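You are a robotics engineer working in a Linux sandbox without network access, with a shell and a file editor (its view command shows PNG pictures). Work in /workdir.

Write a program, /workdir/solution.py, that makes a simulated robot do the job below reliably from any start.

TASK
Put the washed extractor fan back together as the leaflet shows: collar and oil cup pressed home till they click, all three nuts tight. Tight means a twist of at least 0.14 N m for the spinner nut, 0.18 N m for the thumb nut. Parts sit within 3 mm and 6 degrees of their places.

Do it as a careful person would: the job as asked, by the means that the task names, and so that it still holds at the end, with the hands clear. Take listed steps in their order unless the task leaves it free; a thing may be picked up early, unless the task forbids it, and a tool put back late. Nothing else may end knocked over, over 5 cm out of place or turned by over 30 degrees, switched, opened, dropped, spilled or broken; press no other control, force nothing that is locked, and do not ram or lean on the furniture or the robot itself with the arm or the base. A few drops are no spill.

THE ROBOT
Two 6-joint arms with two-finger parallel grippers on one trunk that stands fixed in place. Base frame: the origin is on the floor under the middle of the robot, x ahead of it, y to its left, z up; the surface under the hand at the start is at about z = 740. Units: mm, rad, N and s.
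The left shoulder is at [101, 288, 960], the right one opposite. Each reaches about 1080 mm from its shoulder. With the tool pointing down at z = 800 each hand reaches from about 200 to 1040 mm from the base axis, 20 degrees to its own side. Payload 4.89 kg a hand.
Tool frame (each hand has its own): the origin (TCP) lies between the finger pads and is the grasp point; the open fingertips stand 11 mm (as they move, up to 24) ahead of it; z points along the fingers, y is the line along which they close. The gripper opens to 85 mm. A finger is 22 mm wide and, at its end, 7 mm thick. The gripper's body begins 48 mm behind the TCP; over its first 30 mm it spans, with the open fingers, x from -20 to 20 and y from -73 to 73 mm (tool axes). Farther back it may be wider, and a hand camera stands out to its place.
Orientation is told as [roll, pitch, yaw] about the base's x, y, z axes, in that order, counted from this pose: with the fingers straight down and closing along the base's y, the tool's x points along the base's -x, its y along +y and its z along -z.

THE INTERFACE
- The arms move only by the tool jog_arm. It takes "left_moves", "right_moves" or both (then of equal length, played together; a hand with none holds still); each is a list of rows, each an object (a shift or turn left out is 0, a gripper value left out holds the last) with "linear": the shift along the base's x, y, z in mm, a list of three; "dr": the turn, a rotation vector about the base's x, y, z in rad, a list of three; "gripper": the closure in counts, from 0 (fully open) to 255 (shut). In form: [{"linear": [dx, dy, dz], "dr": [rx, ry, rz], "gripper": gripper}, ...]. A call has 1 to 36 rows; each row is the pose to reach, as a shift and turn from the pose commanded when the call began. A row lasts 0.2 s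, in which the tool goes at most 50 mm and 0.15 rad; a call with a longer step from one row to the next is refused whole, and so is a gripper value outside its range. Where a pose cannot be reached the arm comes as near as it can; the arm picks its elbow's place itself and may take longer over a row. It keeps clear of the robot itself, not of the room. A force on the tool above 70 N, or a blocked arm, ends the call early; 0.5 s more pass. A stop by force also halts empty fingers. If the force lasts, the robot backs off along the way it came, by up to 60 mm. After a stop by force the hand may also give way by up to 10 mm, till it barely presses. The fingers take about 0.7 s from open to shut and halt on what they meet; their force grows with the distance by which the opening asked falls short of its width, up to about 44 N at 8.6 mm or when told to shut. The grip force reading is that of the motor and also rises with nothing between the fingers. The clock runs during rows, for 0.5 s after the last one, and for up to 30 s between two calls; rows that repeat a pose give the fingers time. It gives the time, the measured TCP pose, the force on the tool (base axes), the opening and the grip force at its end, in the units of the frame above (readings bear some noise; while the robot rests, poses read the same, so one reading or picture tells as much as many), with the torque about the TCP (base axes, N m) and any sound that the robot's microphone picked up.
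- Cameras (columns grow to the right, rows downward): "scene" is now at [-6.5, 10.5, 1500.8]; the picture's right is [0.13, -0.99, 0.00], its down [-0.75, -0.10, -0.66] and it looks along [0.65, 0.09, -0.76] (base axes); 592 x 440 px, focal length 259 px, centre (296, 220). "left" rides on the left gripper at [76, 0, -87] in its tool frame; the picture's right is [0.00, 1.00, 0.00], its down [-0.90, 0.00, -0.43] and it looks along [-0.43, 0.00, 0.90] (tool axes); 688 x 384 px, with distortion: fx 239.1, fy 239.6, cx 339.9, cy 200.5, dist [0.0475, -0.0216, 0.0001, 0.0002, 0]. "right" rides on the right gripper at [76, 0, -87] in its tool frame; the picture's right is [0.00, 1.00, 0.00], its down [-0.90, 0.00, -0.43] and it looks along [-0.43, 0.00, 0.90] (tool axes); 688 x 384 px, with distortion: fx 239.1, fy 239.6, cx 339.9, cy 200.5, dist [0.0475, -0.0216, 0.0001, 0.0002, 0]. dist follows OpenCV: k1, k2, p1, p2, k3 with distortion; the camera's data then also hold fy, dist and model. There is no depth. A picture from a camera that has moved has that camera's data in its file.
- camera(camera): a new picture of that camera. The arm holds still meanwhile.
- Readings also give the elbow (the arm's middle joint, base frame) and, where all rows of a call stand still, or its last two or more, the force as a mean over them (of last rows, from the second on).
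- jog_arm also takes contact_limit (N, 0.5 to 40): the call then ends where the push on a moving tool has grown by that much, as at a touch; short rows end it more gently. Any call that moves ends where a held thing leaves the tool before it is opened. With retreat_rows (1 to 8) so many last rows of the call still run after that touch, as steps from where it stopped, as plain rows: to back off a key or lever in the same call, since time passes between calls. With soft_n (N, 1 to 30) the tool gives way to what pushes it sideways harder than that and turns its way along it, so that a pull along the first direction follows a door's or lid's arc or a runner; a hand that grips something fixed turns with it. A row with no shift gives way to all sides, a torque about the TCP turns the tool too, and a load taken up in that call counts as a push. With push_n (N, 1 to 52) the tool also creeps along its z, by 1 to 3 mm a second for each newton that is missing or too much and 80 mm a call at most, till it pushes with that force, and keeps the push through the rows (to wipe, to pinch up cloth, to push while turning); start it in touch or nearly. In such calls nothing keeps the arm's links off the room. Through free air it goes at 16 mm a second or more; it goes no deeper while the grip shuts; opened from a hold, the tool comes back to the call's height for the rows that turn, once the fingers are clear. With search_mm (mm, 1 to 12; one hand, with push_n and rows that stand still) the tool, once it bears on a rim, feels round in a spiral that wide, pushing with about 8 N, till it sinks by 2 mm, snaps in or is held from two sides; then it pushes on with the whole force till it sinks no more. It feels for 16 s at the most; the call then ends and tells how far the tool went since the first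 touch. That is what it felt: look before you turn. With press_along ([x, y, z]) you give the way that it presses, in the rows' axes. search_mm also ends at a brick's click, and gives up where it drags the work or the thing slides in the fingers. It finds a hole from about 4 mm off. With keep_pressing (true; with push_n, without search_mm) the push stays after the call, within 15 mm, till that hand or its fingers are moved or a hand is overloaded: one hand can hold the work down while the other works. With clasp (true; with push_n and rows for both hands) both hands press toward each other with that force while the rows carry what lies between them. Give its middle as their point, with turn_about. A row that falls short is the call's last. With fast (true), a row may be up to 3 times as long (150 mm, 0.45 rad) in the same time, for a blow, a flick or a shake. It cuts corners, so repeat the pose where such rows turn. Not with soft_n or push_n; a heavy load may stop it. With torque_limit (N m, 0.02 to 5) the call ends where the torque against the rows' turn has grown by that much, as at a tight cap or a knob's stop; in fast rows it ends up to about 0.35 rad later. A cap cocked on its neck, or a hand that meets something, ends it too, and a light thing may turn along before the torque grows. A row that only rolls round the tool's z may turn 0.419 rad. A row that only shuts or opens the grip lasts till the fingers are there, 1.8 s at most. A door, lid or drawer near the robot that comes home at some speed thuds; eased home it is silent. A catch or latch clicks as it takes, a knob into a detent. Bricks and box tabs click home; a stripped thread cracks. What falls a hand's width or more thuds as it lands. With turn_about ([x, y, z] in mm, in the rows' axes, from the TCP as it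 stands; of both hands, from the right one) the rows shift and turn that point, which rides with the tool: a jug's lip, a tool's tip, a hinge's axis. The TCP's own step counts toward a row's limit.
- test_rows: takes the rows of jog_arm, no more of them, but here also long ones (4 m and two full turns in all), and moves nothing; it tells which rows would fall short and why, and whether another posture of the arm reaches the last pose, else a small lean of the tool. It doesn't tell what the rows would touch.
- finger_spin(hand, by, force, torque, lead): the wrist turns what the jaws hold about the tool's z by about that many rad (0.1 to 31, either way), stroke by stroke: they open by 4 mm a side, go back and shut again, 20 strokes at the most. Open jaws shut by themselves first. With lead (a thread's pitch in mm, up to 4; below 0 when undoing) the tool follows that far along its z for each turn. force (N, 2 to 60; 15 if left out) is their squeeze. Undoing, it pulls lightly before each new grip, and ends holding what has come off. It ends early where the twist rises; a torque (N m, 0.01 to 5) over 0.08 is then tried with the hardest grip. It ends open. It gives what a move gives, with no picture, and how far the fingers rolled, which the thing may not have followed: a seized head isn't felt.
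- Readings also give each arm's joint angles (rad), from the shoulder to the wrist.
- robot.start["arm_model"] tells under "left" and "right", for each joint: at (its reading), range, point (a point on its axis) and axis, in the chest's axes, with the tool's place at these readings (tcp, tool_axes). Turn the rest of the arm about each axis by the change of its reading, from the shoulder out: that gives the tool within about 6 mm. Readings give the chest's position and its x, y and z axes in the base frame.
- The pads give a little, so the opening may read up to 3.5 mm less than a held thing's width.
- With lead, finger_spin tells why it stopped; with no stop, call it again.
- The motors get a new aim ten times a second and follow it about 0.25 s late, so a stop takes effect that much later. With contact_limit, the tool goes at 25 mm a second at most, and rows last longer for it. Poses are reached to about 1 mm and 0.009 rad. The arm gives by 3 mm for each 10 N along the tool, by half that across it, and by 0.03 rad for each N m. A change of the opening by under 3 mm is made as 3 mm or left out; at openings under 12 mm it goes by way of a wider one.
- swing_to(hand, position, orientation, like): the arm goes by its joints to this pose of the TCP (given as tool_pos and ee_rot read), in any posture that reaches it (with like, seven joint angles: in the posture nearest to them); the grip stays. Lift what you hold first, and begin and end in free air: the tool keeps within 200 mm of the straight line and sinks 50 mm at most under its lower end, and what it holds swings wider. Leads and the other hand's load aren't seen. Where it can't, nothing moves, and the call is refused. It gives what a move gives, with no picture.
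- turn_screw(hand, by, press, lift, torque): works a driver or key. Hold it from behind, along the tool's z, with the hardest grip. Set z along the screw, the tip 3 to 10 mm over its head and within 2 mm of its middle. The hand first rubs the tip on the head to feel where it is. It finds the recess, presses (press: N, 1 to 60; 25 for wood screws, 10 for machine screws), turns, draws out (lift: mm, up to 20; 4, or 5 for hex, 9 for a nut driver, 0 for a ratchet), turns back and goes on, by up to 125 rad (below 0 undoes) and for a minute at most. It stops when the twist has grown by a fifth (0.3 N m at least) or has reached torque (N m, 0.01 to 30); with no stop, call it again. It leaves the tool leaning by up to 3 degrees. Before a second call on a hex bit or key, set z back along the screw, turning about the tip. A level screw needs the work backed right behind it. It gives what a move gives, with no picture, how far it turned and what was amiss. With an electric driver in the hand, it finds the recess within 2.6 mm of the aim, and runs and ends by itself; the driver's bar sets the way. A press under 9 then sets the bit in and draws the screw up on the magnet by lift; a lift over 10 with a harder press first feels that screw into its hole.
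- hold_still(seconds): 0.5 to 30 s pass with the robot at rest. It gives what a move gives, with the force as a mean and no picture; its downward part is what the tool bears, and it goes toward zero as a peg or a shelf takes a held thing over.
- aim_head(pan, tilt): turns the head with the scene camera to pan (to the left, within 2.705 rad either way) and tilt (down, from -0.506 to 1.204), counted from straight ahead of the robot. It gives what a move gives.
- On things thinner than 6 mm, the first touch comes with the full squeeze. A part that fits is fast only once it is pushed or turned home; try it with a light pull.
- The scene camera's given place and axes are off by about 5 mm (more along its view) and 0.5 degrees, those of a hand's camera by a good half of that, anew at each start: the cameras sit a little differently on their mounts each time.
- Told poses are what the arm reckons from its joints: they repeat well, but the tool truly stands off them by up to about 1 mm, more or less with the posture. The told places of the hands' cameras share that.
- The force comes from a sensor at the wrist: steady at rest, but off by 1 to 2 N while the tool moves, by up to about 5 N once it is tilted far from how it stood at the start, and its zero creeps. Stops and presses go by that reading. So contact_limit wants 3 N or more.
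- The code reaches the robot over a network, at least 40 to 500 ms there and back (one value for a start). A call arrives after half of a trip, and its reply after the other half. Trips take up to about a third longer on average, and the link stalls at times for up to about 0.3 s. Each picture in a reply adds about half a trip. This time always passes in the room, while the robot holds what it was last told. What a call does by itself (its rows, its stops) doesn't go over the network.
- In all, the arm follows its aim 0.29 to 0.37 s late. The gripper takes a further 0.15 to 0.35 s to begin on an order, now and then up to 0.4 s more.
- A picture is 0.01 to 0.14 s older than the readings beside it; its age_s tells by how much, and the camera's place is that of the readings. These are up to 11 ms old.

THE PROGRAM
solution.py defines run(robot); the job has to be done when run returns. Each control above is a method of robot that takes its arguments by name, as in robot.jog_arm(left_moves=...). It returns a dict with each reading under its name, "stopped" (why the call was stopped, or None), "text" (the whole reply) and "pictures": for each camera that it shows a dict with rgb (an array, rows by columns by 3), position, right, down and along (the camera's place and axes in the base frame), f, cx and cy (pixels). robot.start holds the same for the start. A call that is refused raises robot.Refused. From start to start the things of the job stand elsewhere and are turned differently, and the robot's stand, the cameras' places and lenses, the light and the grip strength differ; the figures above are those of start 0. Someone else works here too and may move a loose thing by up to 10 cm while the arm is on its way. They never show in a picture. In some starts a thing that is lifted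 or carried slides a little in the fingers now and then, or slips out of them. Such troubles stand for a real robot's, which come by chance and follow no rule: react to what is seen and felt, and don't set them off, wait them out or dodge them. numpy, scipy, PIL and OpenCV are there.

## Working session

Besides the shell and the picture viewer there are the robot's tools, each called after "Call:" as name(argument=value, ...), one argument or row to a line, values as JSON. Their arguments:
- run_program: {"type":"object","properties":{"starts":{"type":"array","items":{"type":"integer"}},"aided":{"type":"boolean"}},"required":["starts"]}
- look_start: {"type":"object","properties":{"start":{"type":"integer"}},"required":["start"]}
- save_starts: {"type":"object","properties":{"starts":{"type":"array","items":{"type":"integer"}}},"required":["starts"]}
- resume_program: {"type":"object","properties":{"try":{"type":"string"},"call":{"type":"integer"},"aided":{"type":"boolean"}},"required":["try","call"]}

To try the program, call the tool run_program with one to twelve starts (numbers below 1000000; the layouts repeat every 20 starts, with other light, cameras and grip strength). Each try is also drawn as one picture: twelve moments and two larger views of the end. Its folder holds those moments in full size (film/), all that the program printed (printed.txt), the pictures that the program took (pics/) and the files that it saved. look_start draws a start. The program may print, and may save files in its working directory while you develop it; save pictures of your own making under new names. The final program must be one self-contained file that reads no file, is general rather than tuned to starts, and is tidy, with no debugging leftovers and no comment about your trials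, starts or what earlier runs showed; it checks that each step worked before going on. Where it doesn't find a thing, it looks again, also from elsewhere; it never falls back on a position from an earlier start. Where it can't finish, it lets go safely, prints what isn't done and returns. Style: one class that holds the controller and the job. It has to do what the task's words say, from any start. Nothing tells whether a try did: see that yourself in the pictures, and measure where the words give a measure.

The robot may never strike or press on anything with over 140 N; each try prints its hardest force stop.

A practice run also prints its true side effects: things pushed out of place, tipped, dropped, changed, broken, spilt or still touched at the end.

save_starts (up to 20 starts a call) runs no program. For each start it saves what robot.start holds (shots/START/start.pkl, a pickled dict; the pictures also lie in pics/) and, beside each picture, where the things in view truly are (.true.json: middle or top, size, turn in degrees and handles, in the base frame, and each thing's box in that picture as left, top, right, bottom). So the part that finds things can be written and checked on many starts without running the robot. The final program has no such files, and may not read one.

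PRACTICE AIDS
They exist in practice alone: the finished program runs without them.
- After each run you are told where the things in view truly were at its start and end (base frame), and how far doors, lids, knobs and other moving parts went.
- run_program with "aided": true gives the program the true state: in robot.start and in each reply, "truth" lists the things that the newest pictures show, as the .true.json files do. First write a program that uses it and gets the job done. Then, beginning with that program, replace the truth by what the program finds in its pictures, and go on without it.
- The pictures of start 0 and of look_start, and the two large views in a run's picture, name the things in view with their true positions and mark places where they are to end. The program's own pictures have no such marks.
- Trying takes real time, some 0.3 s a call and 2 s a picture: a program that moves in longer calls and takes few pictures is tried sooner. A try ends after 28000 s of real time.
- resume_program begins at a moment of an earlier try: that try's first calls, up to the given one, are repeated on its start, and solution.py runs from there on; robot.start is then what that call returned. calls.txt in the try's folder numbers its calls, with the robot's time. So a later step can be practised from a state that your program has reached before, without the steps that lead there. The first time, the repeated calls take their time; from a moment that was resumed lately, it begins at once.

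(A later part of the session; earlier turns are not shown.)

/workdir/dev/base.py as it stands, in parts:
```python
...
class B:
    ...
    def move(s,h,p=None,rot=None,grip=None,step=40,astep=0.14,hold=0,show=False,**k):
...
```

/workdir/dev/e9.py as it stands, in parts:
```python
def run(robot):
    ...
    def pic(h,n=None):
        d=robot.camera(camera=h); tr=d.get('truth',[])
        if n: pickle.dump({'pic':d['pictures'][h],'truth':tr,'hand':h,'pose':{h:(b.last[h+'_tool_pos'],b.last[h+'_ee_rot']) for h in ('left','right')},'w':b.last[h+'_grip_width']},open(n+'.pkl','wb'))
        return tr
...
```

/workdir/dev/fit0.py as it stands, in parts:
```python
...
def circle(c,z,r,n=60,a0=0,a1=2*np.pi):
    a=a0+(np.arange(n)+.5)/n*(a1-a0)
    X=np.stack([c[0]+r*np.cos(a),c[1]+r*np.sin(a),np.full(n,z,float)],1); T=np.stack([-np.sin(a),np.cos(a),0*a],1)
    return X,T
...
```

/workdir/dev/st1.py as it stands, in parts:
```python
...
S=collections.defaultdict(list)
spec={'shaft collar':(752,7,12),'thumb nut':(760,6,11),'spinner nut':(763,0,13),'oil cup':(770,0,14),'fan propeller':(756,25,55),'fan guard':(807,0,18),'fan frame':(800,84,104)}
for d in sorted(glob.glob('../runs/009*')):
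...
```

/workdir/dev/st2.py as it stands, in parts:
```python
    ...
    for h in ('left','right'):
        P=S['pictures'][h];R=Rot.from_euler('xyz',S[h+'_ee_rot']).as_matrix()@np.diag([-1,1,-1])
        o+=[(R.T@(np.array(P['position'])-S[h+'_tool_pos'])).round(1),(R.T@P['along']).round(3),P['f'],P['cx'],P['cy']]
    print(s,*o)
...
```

```bash
mkdir -p /workdir/dev/src; cd /workdir/dev/src; cat > a_head.py <<'E'
"""Puts the washed extractor fan back together in the leaflet's order.

Collar, propeller and spinner nut go on the shaft, the oil cup into its ring, the guard over
the two studs and the thumb nuts onto them. Things are found by fitting their outlines to the
pictures of the hand cameras. A pose is [x, y, z, tilt about x, tilt about y, yaw] of the middle
of a thing's underside, in mm and rad.
"""
from types import SimpleNamespace

import cv2
import numpy as np
from scipy.ndimage import gaussian_filter1d
from scipy.optimize import least_squares
from scipy.spatial.transform import Rotation

TABLE = 740.0
WORK_AREA = np.array([[230.0, -520.0], [930.0, 520.0]])

FRAME_HALF = 110.0
FRAME_HEIGHT = 60.0
FRAME_HOLE = 78.0
RING_PLACE = np.array([87.0, -87.0])
STUD_PLACE = np.array([90.0, 90.0])
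GUARD_RINGS = ((36.0, 50.0), (50.8, 47.8), (65.8, 44.8))

# The hand camera in the frame of a tool that points down at yaw 0: its place, and its right, down and along.
CAMERA_PLACE = np.array([-76.0, 0.0, 87.0])
CAMERA_AXES = np.array([[0.0, 1.0, 0.0], [0.9026, 0.0, 0.4305], [0.4305, 0.0, -0.9026]]).T
UP = np.array([0.0, 0.0, 1.0])


class FanAssembler:
E
cat > b_vision.py <<'E'
    # ------------------------------------------------------------------ shapes

    @staticmethod
    def rim(radius, z, count, cap=0, centre=(0.0, 0.0), arc=(0.0, 2 * np.pi), wire=False):
        """Outline rows of a level circle: point, tangent, the normals of its two faces, wire flag.

        With cap 1 or -1 it is the top or bottom rim of a cylinder and counts only where it is a silhouette.
        """
        angle = arc[0] + (np.arange(count) + 0.5) / count * (arc[1] - arc[0])
        out = np.column_stack([np.cos(angle), np.sin(angle), np.zeros(count)])
        up = np.tile(UP, (count, 1))
        faces = (cap * up, out) if cap else (up, -up)
        return np.hstack([[*centre, z] + radius * out, np.cross(up, out), *faces, np.full((count, 1), wire)])

    @staticmethod
    def bar(start, end, count, faces=(UP, -UP), wire=False):
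        """Outline rows of a straight edge."""
        start, way = np.array(start, float), np.subtract(end, start)
        points = start + way * (np.arange(count)[:, None] + 0.5) / count
        return np.hstack([points, np.tile([*way / np.linalg.norm(way), *faces[0], *faces[1], wire], (count, 1))])

    @staticmethod
    def heading(yaw):
        return np.array([np.cos(yaw), np.sin(yaw), 0.0])

    @staticmethod
    def turned(xy, yaw):
        cos, sin = np.cos(yaw), np.sin(yaw)
        return np.asarray(xy) @ np.array([[cos, sin], [-sin, cos]])

    def cylinder(self, top, foot, height):
        rows = [self.rim(top, height, 32, cap=1), self.rim(foot, 0.0, 32, cap=-1)]
        half = np.pi / 16
        for yaw in np.arange(16) * 2 * half:
            out, faces = self.heading(yaw), (self.heading(yaw - half), self.heading(yaw + half))
            rows.append(self.bar(foot * out, top * out + height * UP, round(height / 8), faces))
        return np.vstack(rows)

    def frame_outline(self):
        corners = [[*self.turned([FRAME_HALF, FRAME_HALF], k * np.pi / 2), FRAME_HEIGHT] for k in range(5)]
        return np.vstack([self.bar(corners[k], corners[k + 1], 30) for k in range(4)])

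    def guard_ribs(self):
        ways = [self.heading(k * np.pi / 8) for k in range(16)]
        return np.vstack([self.bar(r * way + z * UP, (r + 8) * way + (z - 1.4) * UP, 2, wire=True)
                          for way in ways for r, z in ((39.5, 49.4), (54.5, 46.8))])

    def guard_lugs(self):
        rows = []
        for yaw in (np.pi / 4, 5 * np.pi / 4):
            way, side = self.heading(yaw), self.heading(yaw + np.pi / 2)
            hole = np.linalg.norm(STUD_PLACE) * way[:2]
            rows += [self.rim(12.8, 4.0, 16, centre=hole, arc=(yaw - 2.0, yaw + 2.0)), self.rim(4.2, 4.0, 10, centre=hole)]
            rows += [self.bar(94 * way + s * side + 4 * UP, 114 * way + s * side + 4 * UP, 4) for s in (-9.0, 9.0)]
        return np.vstack(rows)

    def describe(self):
        """The things of the job: outline, spots on top that show the colour, and that colour."""
        rim = self.rim

        def thing(name, radius, height, colour, spots, *outline):
            return SimpleNamespace(name=name, radius=radius, height=height, colour=colour,
                                   spots=spots[:, :3], outline=np.vstack(outline))

        self.frame = thing('frame', 156.0, 60.0, 'pale', rim(94.0, 60.0, 12), rim(FRAME_HOLE, 60.0, 60))
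        self.collar = thing('collar', 14.0, 12.0, 'dark', rim(9.0, 12.0, 6),
                            self.cylinder(14.0, 14.0, 12.0), rim(5.0, 12.0, 8))
        self.propeller = thing('propeller', 73.0, 32.0, 'orange', np.vstack([rim(12.0, 32.0, 5), rim(50.0, 10.0, 11)]),
                               rim(19.6, 32.0, 32), rim(4.0, 32.0, 16))
        self.spinner = thing('spinner nut', 16.5, 25.0, 'pale', rim(8.0, 24.0, 6), self.cylinder(16.3, 16.3, 22.0))
        self.cup = thing('oil cup', 15.0, 30.0, 'teal', rim(9.0, 30.0, 6),
                         self.cylinder(15.0, 15.0, 30.0), rim(12.6, 30.0, 16))
        self.guard = thing('guard', 140.0, 68.0, 'pale', rim(12.0, 67.0, 6), rim(22.0, 65.7, 24, cap=1),
                           *[rim(r, z, 32, wire=True) for r, z in GUARD_RINGS])
        self.thumb_nut = thing('thumb nut', 13.5, 20.0, 'dark', rim(9.0, 20.0, 6),
                               self.cylinder(13.0, 13.0, 20.0), rim(4.3, 20.0, 12))

    # ------------------------------------------------------------------ pictures

    def look(self, hand):
        """Takes a picture with a hand's camera and prepares it for matching."""
        picture = self.robot.camera(camera=hand)['pictures'][hand]
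        left, _, right = np.linalg.svd(np.array([picture['right'], picture['down'], picture['along']]).T)
        axes, eye = left @ right, np.array(picture['position'], float)
        tool = axes @ CAMERA_AXES.T
        image = np.log(picture['rgb'].astype(np.float32) + 12)
        smooth = cv2.GaussianBlur(image, (0, 0), 0.8)
        down, across = np.gradient(smooth, axis=(0, 1))
        wires = smooth[..., 2] - cv2.GaussianBlur(image[..., 2], (0, 0), 3.0)
        edges = np.dstack([(across * across).sum(2), (across * down).sum(2), (down * down).sum(2), wires])
        view = SimpleNamespace(
            hand=hand, eye=eye, axes=axes, tool=tool, tcp=eye - tool @ CAMERA_PLACE, image=image, smooth=smooth,
            edges=edges, focal=np.array([picture['f'], picture.get('fy', picture['f'])]),
            middle=np.array([picture['cx'], picture['cy']]) - 0.5, lens=picture.get('dist', [0.0] * 5),
            opening=self.reading(hand, 'grip_width'))
        if hand not in self.wood:
            points = self.grid(WORK_AREA.mean(0), 300.0, 10.0, TABLE)[:, :3]
            self.wood[hand] = np.median(self.sample(smooth, self.project(view, points))[self.in_sight(view, points)], 0)
        return view

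    def camera_pose(self, view, mount=None):
        """Place and axes of the camera, corrected for how it really sits on the hand."""
        mount = self.mount[view.hand] if mount is None else mount
        return view.eye + view.axes @ mount[:3], view.axes @ Rotation.from_rotvec(mount[3:]).as_matrix()

    def project(self, view, points, mount=None):
        eye, axes = self.camera_pose(view, mount)
        local = (points - eye) @ axes
        flat = local[..., :2] / np.maximum(local[..., 2:], 1.0)
        square = np.minimum((flat * flat).sum(-1, keepdims=True), 3.0)
        k1, k2, _, _, k3 = view.lens
        return flat * (1 + square * (k1 + square * (k2 + square * k3))) * view.focal + view.middle

    @staticmethod
    def sample(image, pixels):
        flat = pixels.reshape(-1, 1, 2).astype(np.float32)
        parts = [cv2.remap(image, flat[i:i + 30000], None, cv2.INTER_LINEAR) for i in range(0, len(flat), 30000)]
        return np.vstack(parts).reshape(*pixels.shape[:-1], -1)

    def in_sight(self, view, points):
        """Which points are in the picture and hidden neither by the fingers nor by the frame."""
        pixels = self.project(view, points)
        seen = ((pixels > 4) & (pixels < np.array(view.image.shape[1::-1]) - 5)).all(-1)
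        ray = (points - view.eye) @ view.tool
        tips = -self.tip_lead(view.opening)
        for x in (-12.0, 12.0):
            share = (x - CAMERA_PLACE[0]) / np.maximum(ray[..., 0], 1e-6)
            side, rise = np.abs(ray[..., 1]) * share, CAMERA_PLACE[2] + ray[..., 2] * share - tips
            finger = (side > view.opening / 2 - 2) & (side < view.opening / 2 + 12 + 0.8 * rise)
            seen &= (share > 1) | (rise < -3) | ~(finger | (rise > 55))
        if self.frame_pose is not None:
            below = self.frame_pose[2] + FRAME_HEIGHT - 1 - points[..., 2:]
            crossing = points + (view.eye - points) * below / (view.eye[2] - points[..., 2:])
            seen &= (below[..., 0] < 0) | ~self.on_deck(crossing, 2.0)
        return seen

    def on_deck(self, points, margin):
        """Which points lie straight over or under the frame's top face."""
        local = self.turned(points[..., :2] - self.frame_pose[:2], -self.frame_pose[5])
        return (np.abs(local).max(-1) < FRAME_HALF + margin) & (np.linalg.norm(local, axis=-1) > FRAME_HOLE - margin)

    # ------------------------------------------------------------------ matching

    @staticmethod
    def grid(centre, span, step, z):
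        """Upright poses on a square grid about a centre."""
        steps = np.arange(-int(span / step), int(span / step) + 1) * step
        poses = np.zeros((len(steps) ** 2, 6))
        poses[:, :2] = np.stack(np.meshgrid(steps, steps), -1).reshape(-1, 2) + centre[:2]
        poses[:, 2] = z
        return poses

    @staticmethod
    def yawed(pose, yaws):
        poses = np.tile(pose, (len(yaws), 1))
        poses[:, 5] = yaws
        return poses

    @staticmethod
    def placed(vectors, poses):
        """Vectors of a thing's own frame, turned as each of the poses is."""
        return vectors @ Rotation.from_euler('zxy', poses[:, [5, 3, 4]]).as_matrix().transpose(0, 2, 1)

    def trace(self, view, outline, poses):
        """Pixels, their normals and their visibility for an outline at each of the poses."""
        points, tangents, face, other = (self.placed(outline[:, i:i + 3], poses) for i in (0, 3, 6, 9))
        points = points + poses[:, None, :3]
        sight = points - view.eye
        seen = self.in_sight(view, points) & ((face * sight).sum(-1) * (other * sight).sum(-1) < 0)
        pixels = self.project(view, points)
        along = self.project(view, points + 0.5 * tangents) - pixels
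        along /= np.linalg.norm(along, axis=-1, keepdims=True) + 1e-9
        return pixels, along[..., ::-1] * [1, -1], seen

    def match(self, views, outline, poses):
        """How well the pictures bear out an outline at each pose: about 0 for not at all, up to 1."""
        total, count = np.zeros(len(poses)), np.zeros(len(poses))
        for view in views:
            for start in range(0, len(poses), 1000):
                some = slice(start, start + 1000)
                pixels, normals, seen = self.trace(view, outline, poses[some])
                xx, xy, yy, wires = np.moveaxis(self.sample(view.edges, pixels), -1, 0)
                nx, ny = np.moveaxis(normals, -1, 0)
                across = nx * nx * xx + 2 * nx * ny * xy + ny * ny * yy
                edge = np.tanh(np.sqrt(np.abs(across)) / 0.08) - np.tanh(np.sqrt(np.abs(xx + yy - across)) / 0.16)
                total[some] += (np.where(outline[:, 12] > 0, np.tanh(wires / 0.06), edge) * seen).sum(1)
                count[some] += seen.sum(1)
        return total / np.maximum(count + 4, 0.35 * len(outline))

    def colour_share(self, views, thing, poses):
        """The share of a thing's spots that show its colour, judged against the table's wood."""
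        hits, count = np.zeros(len(poses)), np.zeros(len(poses))
        points = self.placed(thing.spots, poses) + poses[:, None, :3]
        for view in views:
            seen = self.in_sight(view, points)
            red, green, blue = np.moveaxis(self.sample(view.smooth, self.project(view, points)) - self.wood[view.hand], -1, 0)
            fits = {'pale': (blue - red > 0.1) & (blue > 0.05),
                    'dark': (blue - red > 0.08) & (red < -0.2) & (green - red < 0.35),
                    'teal': green - red > 0.35,
                    'orange': red - blue > 0.35}[thing.colour]
            hits += (fits & seen).sum(1)
            count += seen.sum(1)
        return hits / np.maximum(count, 0.6 * len(thing.spots))

    def search(self, views, thing, poses):
        """The best separate places for a thing among the poses, as (score, pose), best first."""
        share = self.colour_share(views, thing, poses)
        poses, share = poses[share > 0.55], share[share > 0.55]
        if not len(poses):
            return []
        scores = self.match(views, thing.outline, poses) * share
        found = []
        while len(found) < 5 and scores.max() > 0.1:
            best = scores.argmax()
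            found.append((scores[best], poses[best]))
            scores[np.linalg.norm(poses[:, :2] - poses[best, :2], axis=1) < 1.5 * min(thing.radius, 40)] = 0
        return found

    def nearest_edges(self, view, outline, pose, reach):
        """For the visible outline points, the strongest edge or wire within reach pixels across them."""
        pixels, normals, seen = (a[0] for a in self.trace(view, outline, pose[None]))
        steps = np.arange(-reach - 3, reach + 3.01, 0.25)
        line = pixels[:, None] + normals[:, None] * steps[:, None]
        along = normals[:, None, ::-1] * [1, -1]
        profile = sum(self.sample(np.exp(view.image / 2), line + k * along) for k in (-1, 0, 1)) / 3
        profile /= profile.mean((1, 2), keepdims=True) + 1e-6
        edge = 8 * np.linalg.norm(gaussian_filter1d(profile, 2.4, axis=1, order=1), axis=2)
        wire = -60 * gaussian_filter1d(profile[..., 2], 6.0, axis=1, order=2)
        strength = np.where(outline[:, 12:] > 0, wire, edge)
        peak = strength[:, 12:-12].argmax(1) + 12
        before, at, after = (strength[np.arange(len(peak)), peak + k] for k in (-1, 0, 1))
        shift = steps[peak] + 0.125 * (before - after) / np.minimum(before - 2 * at + after, -1e-9)
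        good = seen & (at >= before) & (at >= after) & (at > 0.02)
        return outline[good, :3], (pixels + normals * shift[:, None])[good], normals[good]

    def fit(self, views, outline, pose, spread, reaches=(3.0, 2.0, 1.5), calibrate=False):
        """Refines a pose on the edges; spread is how far each of its values may be off (0 holds it).

        With calibrate the camera's seat on the hand is fitted too.
        """
        hand = views[0].hand
        spread = np.r_[spread, np.array([3.0, 3.0, 3.0, 0.006, 0.006, 0.006]) * calibrate]
        prior = np.r_[pose, np.zeros(6) if calibrate else self.mount[hand]]
        free = np.eye(12)[spread > 0] * spread
        change = np.zeros(len(free))

        def misses(change, found):
            state = prior + change @ free
            errors = [0.5 * change]
            for view, (points, pixels, normals) in zip(views, found):
                points = self.placed(points, state[None, :6])[0] + state[:3]
                errors.append(((self.project(view, points, state[6:] if calibrate else None) - pixels) * normals).sum(1))
            return np.concatenate(errors)

        for reach in reaches:
            found = [self.nearest_edges(view, outline, pose, reach) for view in views]
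            change = least_squares(misses, change, args=(found,), loss='cauchy', f_scale=reach / 5, max_nfev=25).x
            pose, self.mount[hand] = np.split(prior + change @ free, 2)
        return pose

    @staticmethod
    def tip_lead(opening):
        """How far the fingertips stand ahead of the TCP."""
        return 11 + 57 * (np.sqrt(1 - (0.636 - (85 - opening) / 114) ** 2) - 0.772)
E
cd ..; cat > off.py <<'E'
import sys,pickle,glob,time,numpy as np,cv2
np.set_printoptions(suppress=True,linewidth=220,precision=2)
src=''.join(open(f).read()+('\n' if 'a_head' not in f else '') for f in sorted(glob.glob('/workdir/dev/src/*.py')))
ns={};exec(src,ns);globals().update({k:v for k,v in ns.items() if not k.startswith('__')})
def load(f): return pickle.load(open(f,'rb'))
class Off(FanAssembler):
    def __init__(s):
        s.robot=s;s.wood={};s.mount={h:np.zeros(6) for h in('left','right')};s.frame_pose=None;s.describe()
    def camera(s,camera): return {'pictures':{camera:s.d['pic']}}
    def reading(s,h,n): return s.w
    def view(s,f,w=85):
        s.d=load(f+'.pkl');s.w=s.d.get('w',w);v=s.look(s.d['hand']);v.truth=s.d['truth'];v.rgb=s.d['pic']['rgb'];return v
    def things(s): return {'fan frame':s.frame,'shaft collar':s.collar,'fan propeller':s.propeller,'spinner nut':s.spinner,'oil cup':s.cup,'fan guard':s.guard,'thumb nut':s.thumb_nut}
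    def draw(s,v,outline,pose,k=3,half=60):
        im=cv2.resize(v.rgb,None,fx=k,fy=k,interpolation=cv2.INTER_CUBIC);p,n,ok=s.trace(v,outline,pose[None])
        for u in p[ok]: cv2.circle(im,tuple((((u+.5)*k-.5)*16).astype(int).tolist()),14,(255,0,0),-1,cv2.LINE_AA,4)
        u=(np.clip(p[0].mean(0),0,[687,383])*k).astype(int);h=half*k
        return np.pad(im,((h,h),(h,h),(0,0)))[u[1]:u[1]+2*h,u[0]:u[0]+2*h][::-1,::-1,::-1].copy()
def sheet(ims,nc,f='/tmp/a.png'):
    ims=list(ims)
    while len(ims)%nc: ims.append(np.zeros_like(ims[0]))
    cv2.imwrite(f,np.vstack([np.hstack(ims[i:i+nc]) for i in range(0,len(ims),nc)]))
E
cat > t1.py <<'E'
from off import *
for d in sorted(glob.glob('../runs/009*')):
    o=Off();T=load(d+'/truth.pk');V=[o.view(f'{d}/{n}') for n in('sL0','sR0','sL1','sR1')]
    G=o.grid(WORK_AREA.mean(0),520,2.5,TABLE);G=G[((G[:,:2]>WORK_AREA[0])&(G[:,:2]<WORK_AREA[1])).all(1)]
    print(d)
    for n,th in o.things().items():
        t0=time.time();F=o.search(V,th,G);tr=np.array([t['centre'][:2] for t in T if t['name']==n])
        def lab(p):
            e=np.linalg.norm(tr-p[:2],axis=1).min()
            if e<12: return '*%.0f'%e
            t=min(T,key=lambda t:np.hypot(*(t['centre'][:2]-p[:2])));return t['name'][-7:]+'%.0f'%np.hypot(*(t['centre'][:2]-p[:2]))
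        print('  ',n,'%.1fs'%(time.time()-t0),' '.join('%.2f:%s'%(s,lab(p)) for s,p in F[:4 if 'nut' in n or 'col' in n else 2]))
        if n=='fan frame':
            p=F[0][1];Y=o.yawed(p,np.radians(np.arange(0,90,1.)));o.frame_pose=Y[o.match(V,o.frame_outline(),Y).argmax()]
            G=G[~o.on_deck(G,5)&(np.linalg.norm(G[:,:2]-p[:2],axis=1)>90)]
E
python t1.py
```

```text
../runs/009_start11
   fan frame 2.0s 0.64:*4 0.20:leaflet123
   shaft collar 1.6s 0.52:umb nut3 0.50:umb nut5 0.46:*4 0.31:ut dish17
   fan propeller 2.4s 0.19:opeller27
   spinner nut 3.3s 0.50:*4 0.38:ot dish3 0.30:leaflet112 0.29:n guard183
   oil cup 1.1s 0.52:*2 0.29:wn dish11
   fan guard 3.7s 0.63:*5 0.24:leaflet66
   thumb nut 1.7s 0.53:*2 0.48:*3 0.30:ut dish21 0.28: collar2
../runs/009_start13
   fan frame 2.3s 0.70:*1 0.19:opeller149
   shaft collar 1.6s 0.57:*3 0.51:umb nut3 0.45:umb nut0 0.31:ut dish17
   fan propeller 2.5s 0.38:*2 0.14:opeller62
   spinner nut 4.0s 0.61:*3 0.38:ot dish10 0.31: collar175 0.31:leaflet97
   oil cup 1.0s 0.59:*1 0.32:wn dish27
   fan guard 4.1s 0.60:*2 0.22:ass nut84
   thumb nut 1.7s 0.55:*1 0.54:*0 0.46: collar4 0.28:ut dish21
../runs/009_start14
   fan frame 1.6s 0.64:*1 0.20:leaflet65
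   shaft collar 1.2s 0.52:umb nut7 0.40:*0 0.38:umb nut4 0.32:ut dish14
   fan propeller 2.6s 0.32:*1 0.12:opeller59
   spinner nut 1.7s 0.53:*2 0.32:ea dish128 0.31:ot dish8 0.29: collar62
   oil cup 1.0s 0.49:*4 0.31:ea dish6
   fan guard 2.2s 0.52:*4 0.24:ass nut95
   thumb nut 1.2s 0.45:*4 0.38:*4 0.34: collar0 0.28:oe dish16
../runs/009_start17
   fan frame 2.7s 0.62:*3 0.26:opeller244
   shaft collar 2.8s 0.48:*4 0.47:umb nut4 0.45:umb nut4 0.29:n guard268
   fan propeller 2.4s 0.16:opeller43 0.13:oss bar47
   spinner nut 5.6s 0.60:*4 0.35:leaflet112 0.30:leaflet201 0.29:leaflet87
   oil cup 1.0s 0.46:*6 0.20:wn dish28
   fan guard 5.1s 0.74:*6 0.22:ass nut92
   thumb nut 3.0s 0.54:*4 0.52:*4 0.47: collar4 0.32:n guard271
../runs/009_start18
   fan frame 3.4s 0.64:*3 0.21:leaflet110
   shaft collar 1.6s 0.61:umb nut4 0.60:umb nut2 0.50:*2 0.29:g plate252
   fan propeller 2.4s 0.17:opeller41 0.12:oss bar61
   spinner nut 6.9s 0.57:*2 0.31:leaflet120 0.30:leaflet94 0.28:leaflet114
   oil cup 1.0s 0.57:*3
   fan guard 7.1s 0.62:*1 0.23:ass nut58
   thumb nut 1.6s 0.60:*2 0.55:*3 0.32: collar4 0.28:g plate254
../runs/009_start19
   fan frame 2.4s 0.61:*1 0.20:wn dish223
   shaft collar 1.6s 0.58:umb nut2 0.56:umb nut3 0.49:*2 0.29:ass nut277
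   fan propeller 2.5s 0.33:*1 0.15:opeller62
   spinner nut 5.3s 0.58:*5 0.32:leaflet114 0.30:g plate214 0.30:leaflet99
   oil cup 1.0s 0.58:*4
   fan guard 5.2s 0.68:*1 0.22:leaflet155
   thumb nut 1.7s 0.59:*2 0.55:*1 0.29: collar2 0.28:oss bar57
../runs/009_start2
   fan frame 1.9s 0.71:*2 0.21:leaflet91
   shaft collar 1.1s 0.61:*1 0.58:umb nut0 0.56:umb nut3 0.33:te dish13
   fan propeller 2.6s 0.36:*4 0.16:opeller59
   spinner nut 3.1s 0.69:*2 0.39:ot dish10 0.31: collar58 0.29:leaflet123
   oil cup 1.0s 0.69:*1 0.20:ea dish9
   fan guard 3.4s 0.73:*2 0.20:ass nut95
   thumb nut 1.2s 0.55:*0 0.55:*3 0.34: collar5 0.29:ut dish18
../runs/009_start5
   fan frame 3.0s 0.66:*5 0.17:ot dish34
   shaft collar 1.2s 0.51:umb nut6 0.46:umb nut4 0.40:*4 0.34:ut dish9
   fan propeller 2.4s 0.31:*6 0.17:opeller57
   spinner nut 4.8s 0.51:*3 0.41:ot dish21 0.27:ass nut211 0.27:ea dish43
   oil cup 1.0s 0.53:*7 0.32:wn dish21
   fan guard 5.2s 0.62:*1 0.24:wn dish47
   thumb nut 1.2s 0.45:*4 0.41:*7 0.31:ut dish12 0.27:oe dish13
../runs/009_start8
   fan frame 3.7s 0.76:*3 0.20:leaflet115
   shaft collar 3.0s 0.59:*3 0.53:umb nut1 0.49:umb nut1 0.29:oss bar39
   fan propeller 2.4s 0.17:opeller43
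   spinner nut 6.6s 0.48:*4 0.31:leaflet112 0.30:umb nut84 0.29:ass nut211
   oil cup 1.0s 0.53:*2
   fan guard 6.9s 0.73:*0 0.22:ass nut74
   thumb nut 3.1s 0.56:*3 0.51:*3 0.37: collar3 0.28:oss bar51
```

```bash
cd /workdir/dev; python - <<'E'
p='src/b_vision.py';s=open(p).read()
s=s.replace("np.vstack([rim(12.0, 32.0, 5), rim(50.0, 10.0, 11)])","np.vstack([rim(12.0, 32.0, 3), rim(52.0, 10.0, 13)])")
open(p,'w').write(s)
E
cat > t2.py <<'E'
from off import *
ims=[];CAL={}
for d in sorted(glob.glob('../runs/009*')):
    o=Off();T=load(d+'/truth.pk');V=[o.view(f'{d}/{n}') for n in('sL0','sR0','sL1','sR1')]
    F=[t for t in T if t['name']=='fan frame'][0];out=np.vstack([o.frame_outline(),o.frame.outline])
    pose=np.array([*F['centre'][:2],740,0,0,np.radians(F['yaw'])])+[2,-2,0,0,0,.01]
    print(d[-7:],end=' ')
    for h in 'rl':
        W=[o.view(f'{d}/F{h}{i}') for i in range(3)];t0=time.time()
        p=o.fit(W,out,pose,[10,10,0,0,0,.05],(8,4,2,1.5),True);o.frame_pose=p
        ring=np.vstack([o.rim(19.5,68,24,centre=RING_PLACE),o.rim(15.7,68,24,centre=RING_PLACE)])
        print(h,p[:2]-F['centre'][:2],'%.1f'%(np.degrees(p[5])-F['yaw']),o.mount[W[0].hand]*[1,1,1,1000,1000,1000],o.match(W,out,p[None]),o.match(W,ring,o.yawed(p,p[5]+np.arange(4)*np.pi/2)),end='\n        ')
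    CAL[d]=(o.mount,o.wood,o.frame_pose)
    for n,th in o.things().items():
        for k,t in enumerate([t for t in T if t['name']==n]):
            if n=='fan frame': continue
            v=o.view(f"{d}/{n.split()[-1 if 'nut' not in n else 0]}{k}",55);c=np.array(t['centre'][:2])
            R=o.search([v],th,o.grid(c+.3,120,1.5,TABLE))
            R=[r for r in R]
            if not R: print(th.name,'NONE',end='; ');continue
            r=min(R,key=lambda r:np.linalg.norm(r[1][:2]-c))
            q=o.fit([v],th.outline,r[1],[5,5,0,0,0,0])
            print(th.name[:4],(q[:2]-c).round(1),'%.2f/%.2f/%.2f'%(o.match([v],th.outline,q[None])[0],o.colour_share([v],th,q[None])[0],max([x[0] for x in R if x is not r],default=0)),end='; ')
            ims.append(o.draw(v,th.outline,q,3 if 'guard' not in n else 1,36 if 'guard' not in n else 108))
    print()
sheet(ims,7);pickle.dump(CAL,open('cal.pk','wb'))
E
python t2.py
```

```text
start11 r [-0.38 -0.92] -0.1 [-0.11  2.11  5.23 -1.13 -0.49 -0.77] [0.84] [0.62 0.19 0.23 0.11]
        l [ 0.33 -0.59] -0.1 [-0.93  1.44  2.39  4.24 -5.53 -1.28] [0.83] [0.63 0.16 0.18 0.09]
        coll [-0.2 -0.7] 0.71/1.00/0.00; prop [ 2.2 -0.9] 0.59/0.62/0.00; spin [-0.7 -0.7] 0.65/1.00/0.15; oil  [ 0.6 -1.6] 0.62/1.00/0.00; guar [ 0.3 -0.7] 0.92/1.00/0.12; thum [ 0.9 -0.2] 0.52/1.00/0.23; thum [ 0.5 -0.7] 0.45/1.00/0.24; 
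start13 r [ 0.32 -0.77] 0.5 [-2.44 -0.91  1.35 -0.99  0.66  0.32] [0.82] [0.56 0.14 0.08 0.18]
        l [ 0.25 -0.49] 0.4 [-0.02 -4.07 -0.5  -3.77  0.32 -0.4 ] [0.85] [0.6  0.15 0.08 0.19]
        coll [-0.2 -0.2] 0.64/1.00/0.20; prop [-3.  -0.8] 0.59/0.88/0.00; spin [-0.5 -0.2] 0.71/1.00/0.15; oil  [ 0.4 -0.5] 0.61/1.00/0.00; guar [-0.4 -0.4] 0.91/1.00/0.00; thum [-0.  -0.3] 0.54/1.00/0.63; thum [-0.5 -0.3] 0.56/1.00/0.48; 
start14 r [-0.06  1.9 ] 0.4 [ 1.82  1.51  1.91 -4.23  1.23  0.  ] [0.82] [0.68 0.2  0.19 0.11]
        l [0.86 1.18] 0.1 [ 0.97 -3.2   2.73 -1.01  0.01 -0.28] [0.85] [0.74 0.2  0.18 0.1 ]
        coll [0.2 1.7] 0.71/1.00/0.31; prop [2.3 2.2] 0.57/0.88/0.00; spin [-0.3  0.5] 0.71/1.00/0.00; oil  [0.7 0.1] 0.68/1.00/0.00; guar [-0.1  1. ] 0.91/1.00/0.20; thum [0.4 1.2] 0.51/1.00/0.59; thum [0.6 1.4] 0.53/1.00/0.50; 
start17 r [-1.36  0.13] -0.0 [-3.47  2.23 -0.31  1.34  1.14  0.66] [0.81] [0.65 0.18 0.15 0.12]
        l [-0.7  -0.46] -0.0 [-0.6   0.64  5.69 -5.76  1.18  0.16] [0.84] [0.62 0.2  0.17 0.13]
        coll [-0.8  0.2] 0.65/1.00/0.00; prop [-0.6 -2. ] 0.54/0.75/0.00; spin [-1.6  0.6] 0.67/1.00/0.18; oil  [-1.  -0.5] 0.65/1.00/0.00; guar [-0.8  0.2] 0.91/1.00/0.12; thum [-0.4 -0.4] 0.55/1.00/0.39; thum [-0.3 -0.4] 0.53/1.00/0.15; 
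start18 r [1.29 0.63] -0.2 [ 2.63  1.69  0.06 -0.73 -2.25 -1.69] [0.83] [0.65 0.12 0.21 0.06]
        l [ 0.34 -0.26] 0.1 [-1.71 -0.96 -2.06 -2.38 -2.14 -0.59] [0.83] [0.68 0.15 0.19 0.08]
        coll [0.4 0.7] 0.76/1.00/0.00; prop [1.4 3.5] 0.63/0.62/0.00; spin [1.4 0.4] 0.66/1.00/0.24; oil  [2.4 1.7] 0.63/1.00/0.00; guar [-0.3 -0.1] 0.91/1.00/0.13; thum [0.3 0.4] 0.54/1.00/0.56; thum [0.7 0.1] 0.55/1.00/0.53; 
start19 r [-0.78 -1.5 ] -0.2 [ 1.49 -2.07  5.11 -2.24  2.48 -0.22] [0.84] [0.64 0.1  0.15 0.23]
        l [ 1.1  -0.46] -0.4 [ 0.07 -0.33 -1.65  1.21  0.68  0.22] [0.81] [0.61 0.12 0.13 0.22]
        coll [-0.9 -1.8] 0.68/1.00/0.00; prop [-3.6 -0.3] 0.58/0.88/0.00; spin [-1.2 -1.4] 0.70/1.00/0.14; oil  [-0.5 -2. ] 0.67/0.83/0.00; guar [-0.3  0.5] 0.90/1.00/0.15; thum [ 1.3 -0.4] 0.52/1.00/0.12; thum [-1.1 -1.4] 0.54/1.00/0.00; 
_start2 r [ 1.02 -1.12] 0.6 [-1.01  1.1  -0.42  0.99  1.19  0.84] [0.82] [0.62 0.24 0.18 0.14]
        l [-0.08  0.04] 0.4 [-1.3  -0.12 -0.83  1.05  1.55  1.51] [0.84] [0.65 0.21 0.14 0.13]
        coll [ 1.9 -1.2] 0.69/1.00/0.27; prop [-0.8 -3.9] 0.63/0.88/0.11; spin [-0.2  0.1] 0.62/1.00/0.23; oil  [ 2.  -1.4] 0.60/1.00/0.00; guar [-0.9  0.3] 0.92/1.00/0.16; thum [ 0.2 -0.4] 0.52/1.00/0.16; thum [-0.3  0.4] 0.49/1.00/0.16; 
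_start5 r [ 1.91 -0.27] 0.1 [-1.04 -3.01 -4.44  1.78  0.46  0.32] [0.82] [0.55 0.2  0.09 0.09]
        l [0.06 0.12] 0.1 [-0.84 -2.4  -1.13 -3.33 -0.01  0.73] [0.84] [0.58 0.2  0.08 0.1 ]
        coll [-0.5  0.7] 0.70/1.00/0.53; prop [4.  0.2] 0.61/0.69/0.00; spin [1.7 0.7] 0.66/1.00/0.17; oil  [1.7 0.1] 0.66/1.00/0.00; guar [-1.   0.4] 0.90/1.00/0.13; thum [0.  0.3] 0.50/1.00/0.48; thum [0.4 0.6] 0.55/1.00/0.48; 
_start8 r [-0.91 -1.18] -0.2 [-1.94  1.45  0.14 -3.41 -0.76  0.05] [0.82] [0.64 0.1  0.11 0.21]
        l [ 0.04 -0.43] -0.1 [ 0.27  0.72 -1.28  2.4  -0.29 -0.26] [0.78] [0.59 0.1  0.11 0.2 ]
        coll [ 0.3 -1.2] 0.68/1.00/0.15; prop [-3.4 -0.4] 0.60/0.69/0.00; spin [-1.  -0.8] 0.61/1.00/0.16; oil  [-3.  -1.5] 0.46/1.00/0.00; guar [-0.  -0.6] 0.90/1.00/0.10; thum [-0.3 -0.7] 0.53/1.00/0.54; thum [0. 0.] 0.54/1.00/0.19; 
```

View /tmp/a.png

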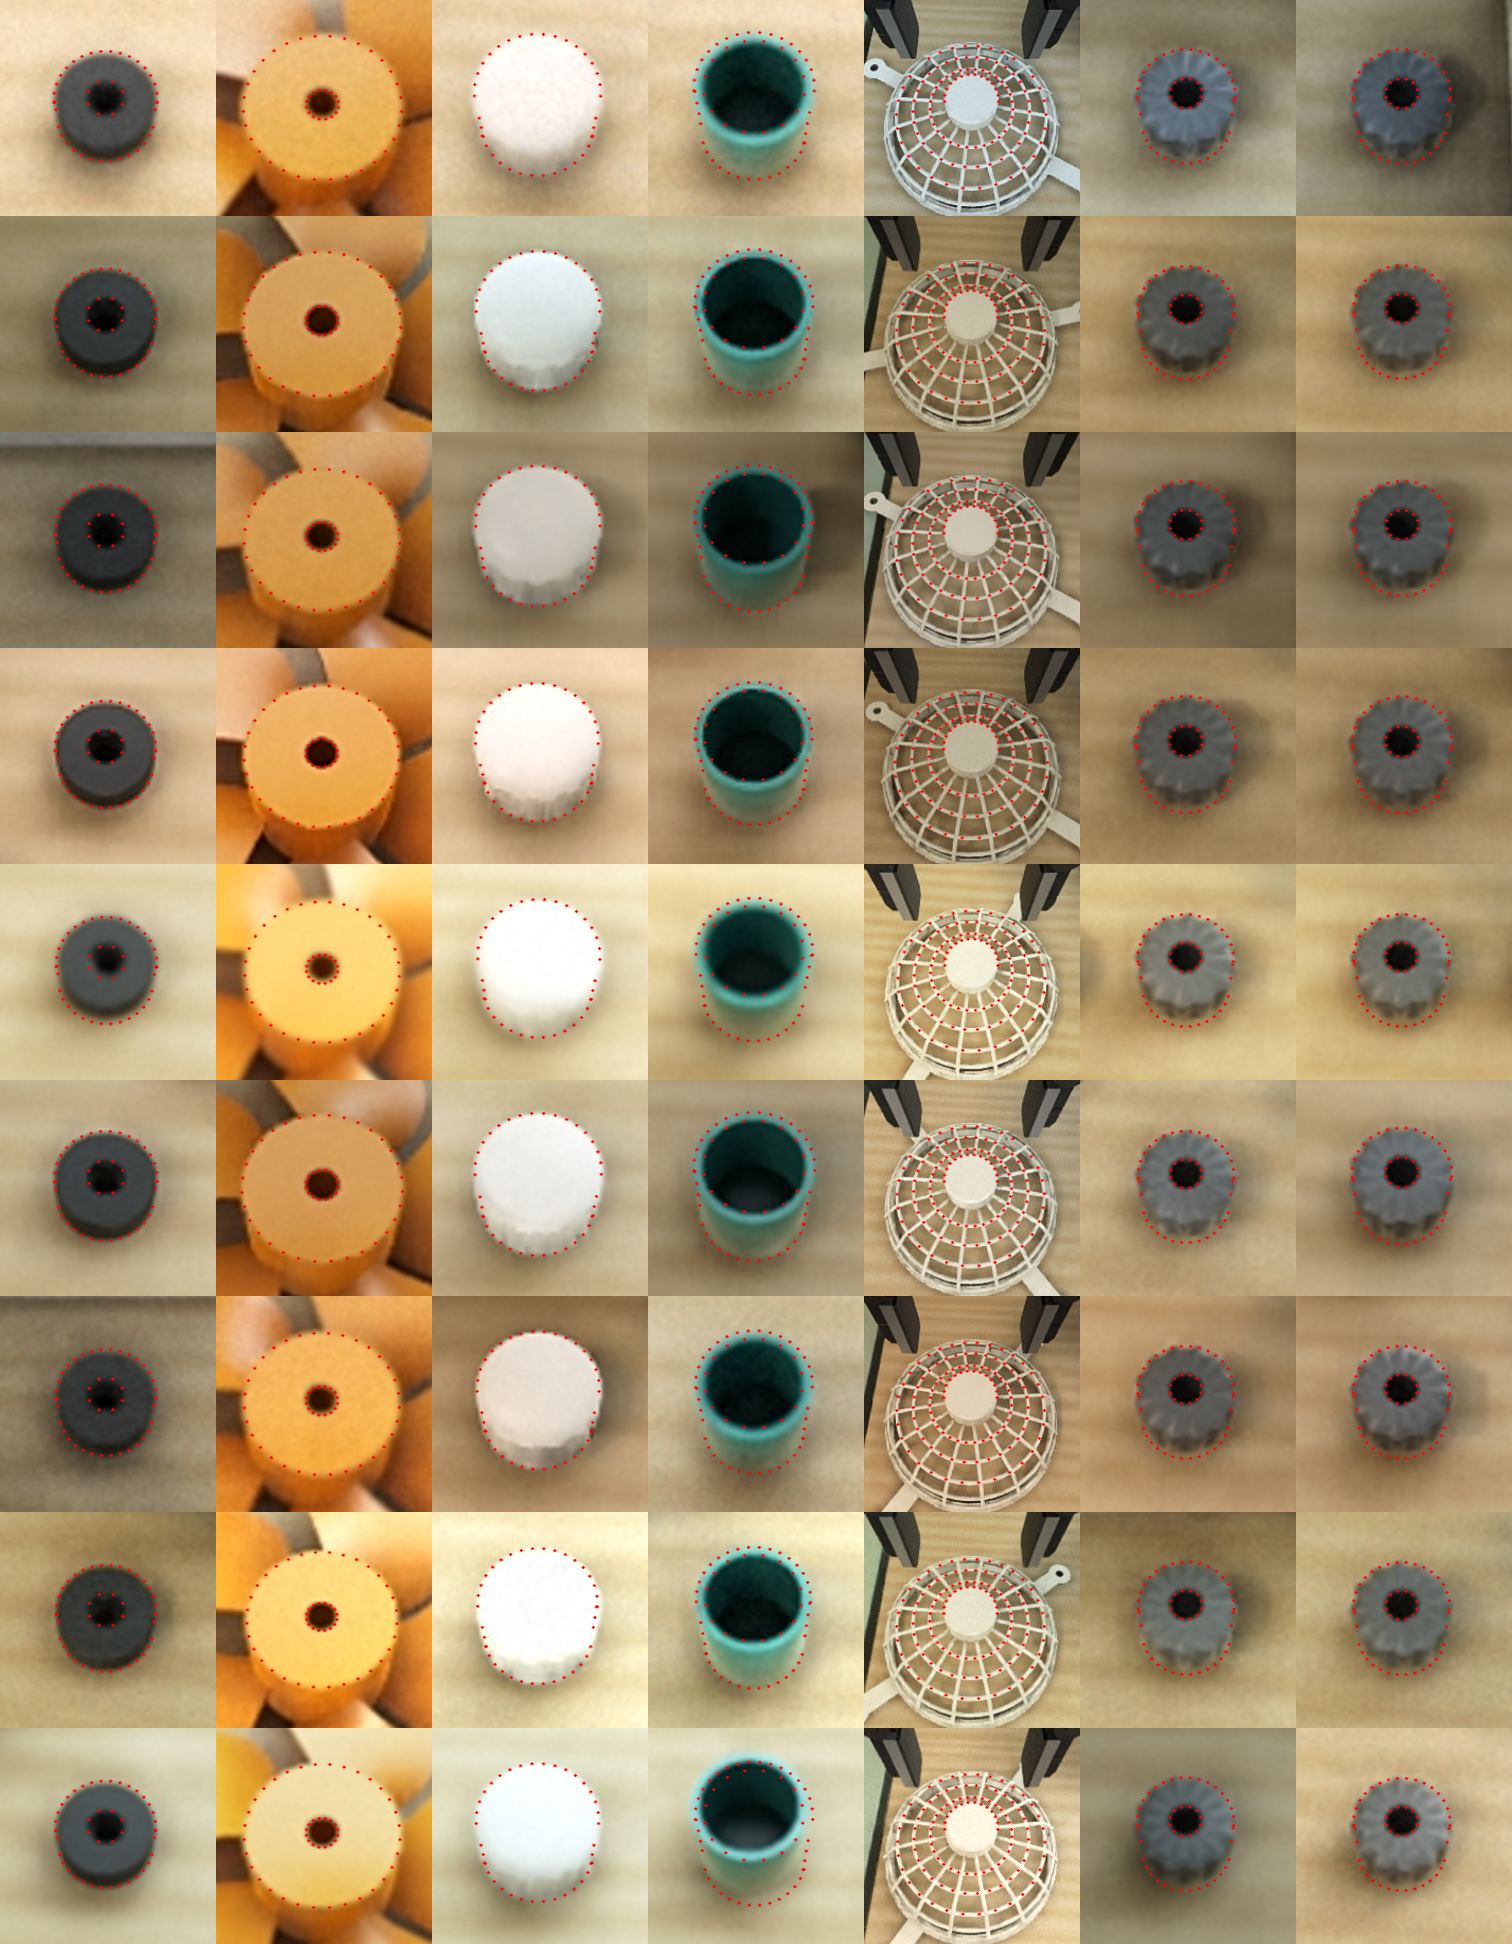

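```bash
cd /workdir/dev; cat > t3.py <<'E'
from off import *
from scipy.optimize import least_squares
CAL=load('cal.pk');I={}
for d in CAL:
    o=Off();o.mount,o.wood,o.frame_pose=CAL[d];T=load(d+'/truth.pk')
    V=[o.view(f[:-4],85 if f.split('/')[-1][0]=='F' else 55) for f in glob.glob(d+'/*.pkl') if f.split('/')[-1][:2] not in('sL','sR')]
    for t in T:
        if t['name'] in o.things():
            for h in('left','right'):
                c=np.array([*t['centre'][:2],750]);W=[v for v in V if v.hand==h and np.linalg.norm(v.eye-c)<400 and o.in_sight(v,c[None])[0]]
                if len(W)>1 and min(np.linalg.norm(v.eye-c) for v in W)<270: I.setdefault(t['name'],[]).append((o,W,np.array([*t['centre'][:2],740,0,0,np.radians(t['yaw'])])))
o=Off()
def cyl(x): return o.cylinder(x[0],x[1],x[2])
def cylf(x,H):
    rows=[o.rim(x[0],x[2],32,cap=1),o.rim(x[1],0,32,cap=-1)];return np.vstack(rows)
M={'shaft collar':(lambda x:np.vstack([cylf(x,12),o.rim(x[3],x[4],12)]),[14,14,12,5,12]),
'thumb nut':(lambda x:np.vstack([cylf(x,20),o.rim(x[3],x[4],12)]),[13,12,20,4.3,20]),
'oil cup':(lambda x:np.vstack([cylf(x,20),o.rim(x[3],x[4],32)]),[15,15,30,12.6,30]),
'spinner nut':(lambda x:cylf(x,20),[16.3,16.3,22]),
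'fan propeller':(lambda x:np.vstack([o.rim(x[0],x[1],32),o.rim(x[2],x[3],16)]),[19.6,32,4,32]),
'fan guard':(lambda x:np.vstack([o.rim(x[0],x[1],24,cap=1),*[o.rim(x[2+2*k],x[3+2*k],32,wire=True) for k in range(3)],o.guard_lugs()]),[22,65.7,36,50,50.8,47.8,65.8,44.8])}
for n,(f,x) in M.items():
    x=np.array(x,float);L=I[n];P=[p.copy() for _,_,p in L]
    if 'prop' in n: P=[a.search(W,a.propeller,a.grid(p,6,.7,740))[0][1] for a,W,p in L]
    for it in range(3):
        out=f(x);P=[a.fit(W,out,p,[3,3,0,0,0,.02*('guard' in n)],(2,1.5)) for (a,W,_),p in zip(L,P)]
        tag=out.copy();obs=[]
        for (a,W,_),p in zip(L,P):
            for v in W:
                pts,u,nn=a.nearest_edges(v,out,p,1.5);idx=np.array([np.abs(out[:,:3]-q).sum(1).argmin() for q in pts],int);obs.append((a,v,idx,u,nn,[id(q) for q in P].index(id(p))))
        def res(y):
            out=f(y[:len(x)]);D=y[len(x):].reshape(-1,2)
            return np.concatenate([((a.project(v,a.placed(out[idx,:3],P[k][None])[0]+P[k][:3]+[*D[k],0])-u)*nn).sum(1) for a,v,idx,u,nn,k in obs if len(idx)])
        r=least_squares(res,np.r_[x,np.zeros(2*len(P))],loss='cauchy',f_scale=.3,max_nfev=15);x=r.x[:len(x)]
    print(n,len(L),x,np.median(abs(r.fun)).round(2))
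E
python t3.py
```

```text
shaft collar 8 [13.84 13.3  11.86  4.83 12.93] 0.26
thumb nut 20 [13.35 10.87 18.8   4.22 20.51] 0.3
oil cup 8 [14.78 13.41 28.14 12.55 30.73] 0.29
spinner nut 9 [16.86 16.51 20.15] 0.25
fan propeller 5 [19.91 31.79  3.84 32.25] 0.29
fan guard 2 [21.77 67.34 36.1  50.81 50.98 48.23 65.94 45.1 ] 0.26
```

```bash
cd /workdir; cat > dev/e10.py <<'E'
def run(robot):
    b=B(robot)
    b.move('left',[480,520,1080]);h='right'
    b.move(h,[600,-200,900])
    d=robot.test_rows(right_moves=[{'linear':[400,400,0]}]);print({k:v for k,v in d.items() if k not in robot.start or k=='text'})
    d=robot.test_rows(right_moves=[{'linear':[10,0,0]}]);print({k:v for k,v in d.items() if k not in robot.start or k=='text'})
    p0=b.cmd[h][0]
    for z in (760,800,850,900,950,1000):
        o=[]
        for a in (0,.6):
            lo,hi=600,1000
            for i in range(7):
                m=(lo+hi)/2;p=np.array([101+m*np.cos(a),-288+m*np.sin(a),z])
                t=robot.test_rows(right_moves=[{'linear':list(p-p0)}])['text']
                if 'short by' in t: hi=m
                else: lo=m
            o.append(lo)
        print(z,o)
    for y in (1.5,-1.5):
        b.move(h,None,[0,0,y]);print(y,b.last['right_joint angles'])
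    print([ (j['range'],j['point']) for j in robot.start['arm_model']['right']['joints']] if 'joints' in robot.start['arm_model']['right'] else robot.start['arm_model']['right'])
E
cat dev/base.py dev/e10.py > solution.py; cd dev; python -c "
import cv2
a=cv2.imread('../runs/010_start3/film.png');print(a.shape)"; ls ../runs/010_start3/film
```

```text
(1000, 1280, 3)
00_0s.png
01_18s.png
02_42s.png
03_60s.png
04_82s.png
05_99s.png
06_128s.png
07_274s.png
08_367s.png
09_434s.png
10_644s.png
11_825s.png
```

Call:
run_program(
  starts=[5],
  aided=true,
)

```text
start 5: the program ran to its end; ended at 40 s after 90 calls; force stops 0; side effects: none; picture: runs/012_start5/film.png
truly, at the start (base frame, mm): fan frame middle [775.0, 76.0, 785.0], turned 1.0 degrees; fan propeller middle [774.0, -189.0, 756.0], turned 112.0 degrees; fan guard middle [742.0, 368.0, 774.0], turned 80.0 degrees; shaft collar middle [616.0, 187.0, 746.0], turned -54.0 degrees; spinner nut middle [635.0, -261.0, 753.0], turned 31.0 degrees; oil cup middle [641.0, -84.0, 755.0], turned -108.0 degrees; thumb nut middle [626.0, 60.0, 750.0], turned -77.0 degrees; thumb nut middle [509.0, 238.0, 750.0], turned 48.0 degrees; brass nut middle [657.0, 560.0, 749.0], turned -90.0 degrees; chestnut dish middle [662.0, -440.0, 758.0], turned -50.0 degrees; brass nut middle [737.0, 560.0, 749.0], turned -90.0 degrees; lotus root dish middle [747.0, -440.0, 758.0], turned -170.0 degrees; cross bar middle [697.0, 630.0, 748.0], turned 0.0 degrees
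truly, at the end (base frame, mm): fan frame middle [775.0, 76.0, 785.0], turned 1.0 degrees; fan propeller middle [774.0, -189.0, 756.0], turned 112.0 degrees; fan guard middle [742.0, 368.0, 774.0], turned 80.0 degrees; shaft collar middle [616.0, 187.0, 746.0], turned -54.0 degrees; spinner nut middle [635.0, -261.0, 753.0], turned 31.0 degrees; oil cup middle [641.0, -84.0, 755.0], turned -108.0 degrees; thumb nut middle [626.0, 60.0, 750.0], turned -77.0 degrees; thumb nut middle [509.0, 238.0, 750.0], turned 48.0 degrees; chestnut dish middle [662.0, -440.0, 758.0], turned -50.0 degrees; lotus root dish middle [747.0, -440.0, 758.0], turned -170.0 degrees; omelette dish middle [662.0, -525.0, 758.0], turned 110.0 degrees; prawn dish middle [832.0, -440.0, 758.0], turned 70.0 degrees; brass nut middle [657.0, 560.0, 749.0], turned -90.0 degrees; roe dish middle [747.0, -525.0, 758.0], turned -130.0 degrees; radish round middle [572.0, 746.0, 757.0], turned -90.0 degrees; cross bar middle [697.0, 630.0, 748.0], turned 0.0 degrees
{'text': 'right hand would fall short: row 1 (row 1: joint 3 at its end (1 is at the shoulder); short by 225.0 mm and 0.0 rad; no clear posture reaches the last pose from here)', 'right hand would fall short': 'row 1 (row 1: joint 3 at its end (1 is at the shoulder); short by 225.0 mm and 0.0 rad; no clear posture reaches the last pose from here)'}
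{'text': 'every row is in reach', 'every row is in reach': ''}
760 [878.125, 815.625]
800 [875.0, 812.5]
850 [868.75, 806.25]
900 [859.375, 796.875]
950 [846.875, 784.375]
1000 [828.125, 768.75]
1.5 [0.154, 0.34, 0.0, 1.82, 2.159, 1.567, -1.349]
-1.5 [0.155, 0.34, 0.0, 1.819, 2.159, 1.571, 1.656]
{'at': [0.26721, 0.15184, 0.0, 1.74481, 1.89752, 1.56905, 0.26843], 'range': [[-2.96706, 2.96706], [-1.65806, 1.95477], [0.0, 0.0], [0.03491, 2.86234], [-1.15192, 4.76475], [-2.96706, 2.96706], [-3.05433, 3.05433]], 'point': [[60.0, -420.0, 0.0], [23.6, -286.9, 0.0], [23.6, -286.9, 0.0], [120.1, -396.3, 420.1], [478.3, -298.2, 294.7], [444.8, -175.7, 294.7], [541.3, -149.1, 194.8]], 'axis': [[0.0, 0.0, 1.0], [-0.264, 0.9645, 0.0], [0.0, 0.0, 0.0], [-0.264, 0.9645, 0.0], [0.264, -0.9645, 0.0], [-0.9645, -0.264, -0.0009], [0.0004, 0.002, -1.0]], 'slides': [False, False, False, False, False, False, False], 'tcp': [541.3, -148.8, 52.7], 'tool_axes': [[-1.0, 0.0012, -0.0004], [0.0011, 1.0, 0.002], [0.0004, 0.002, -1.0]]}
```

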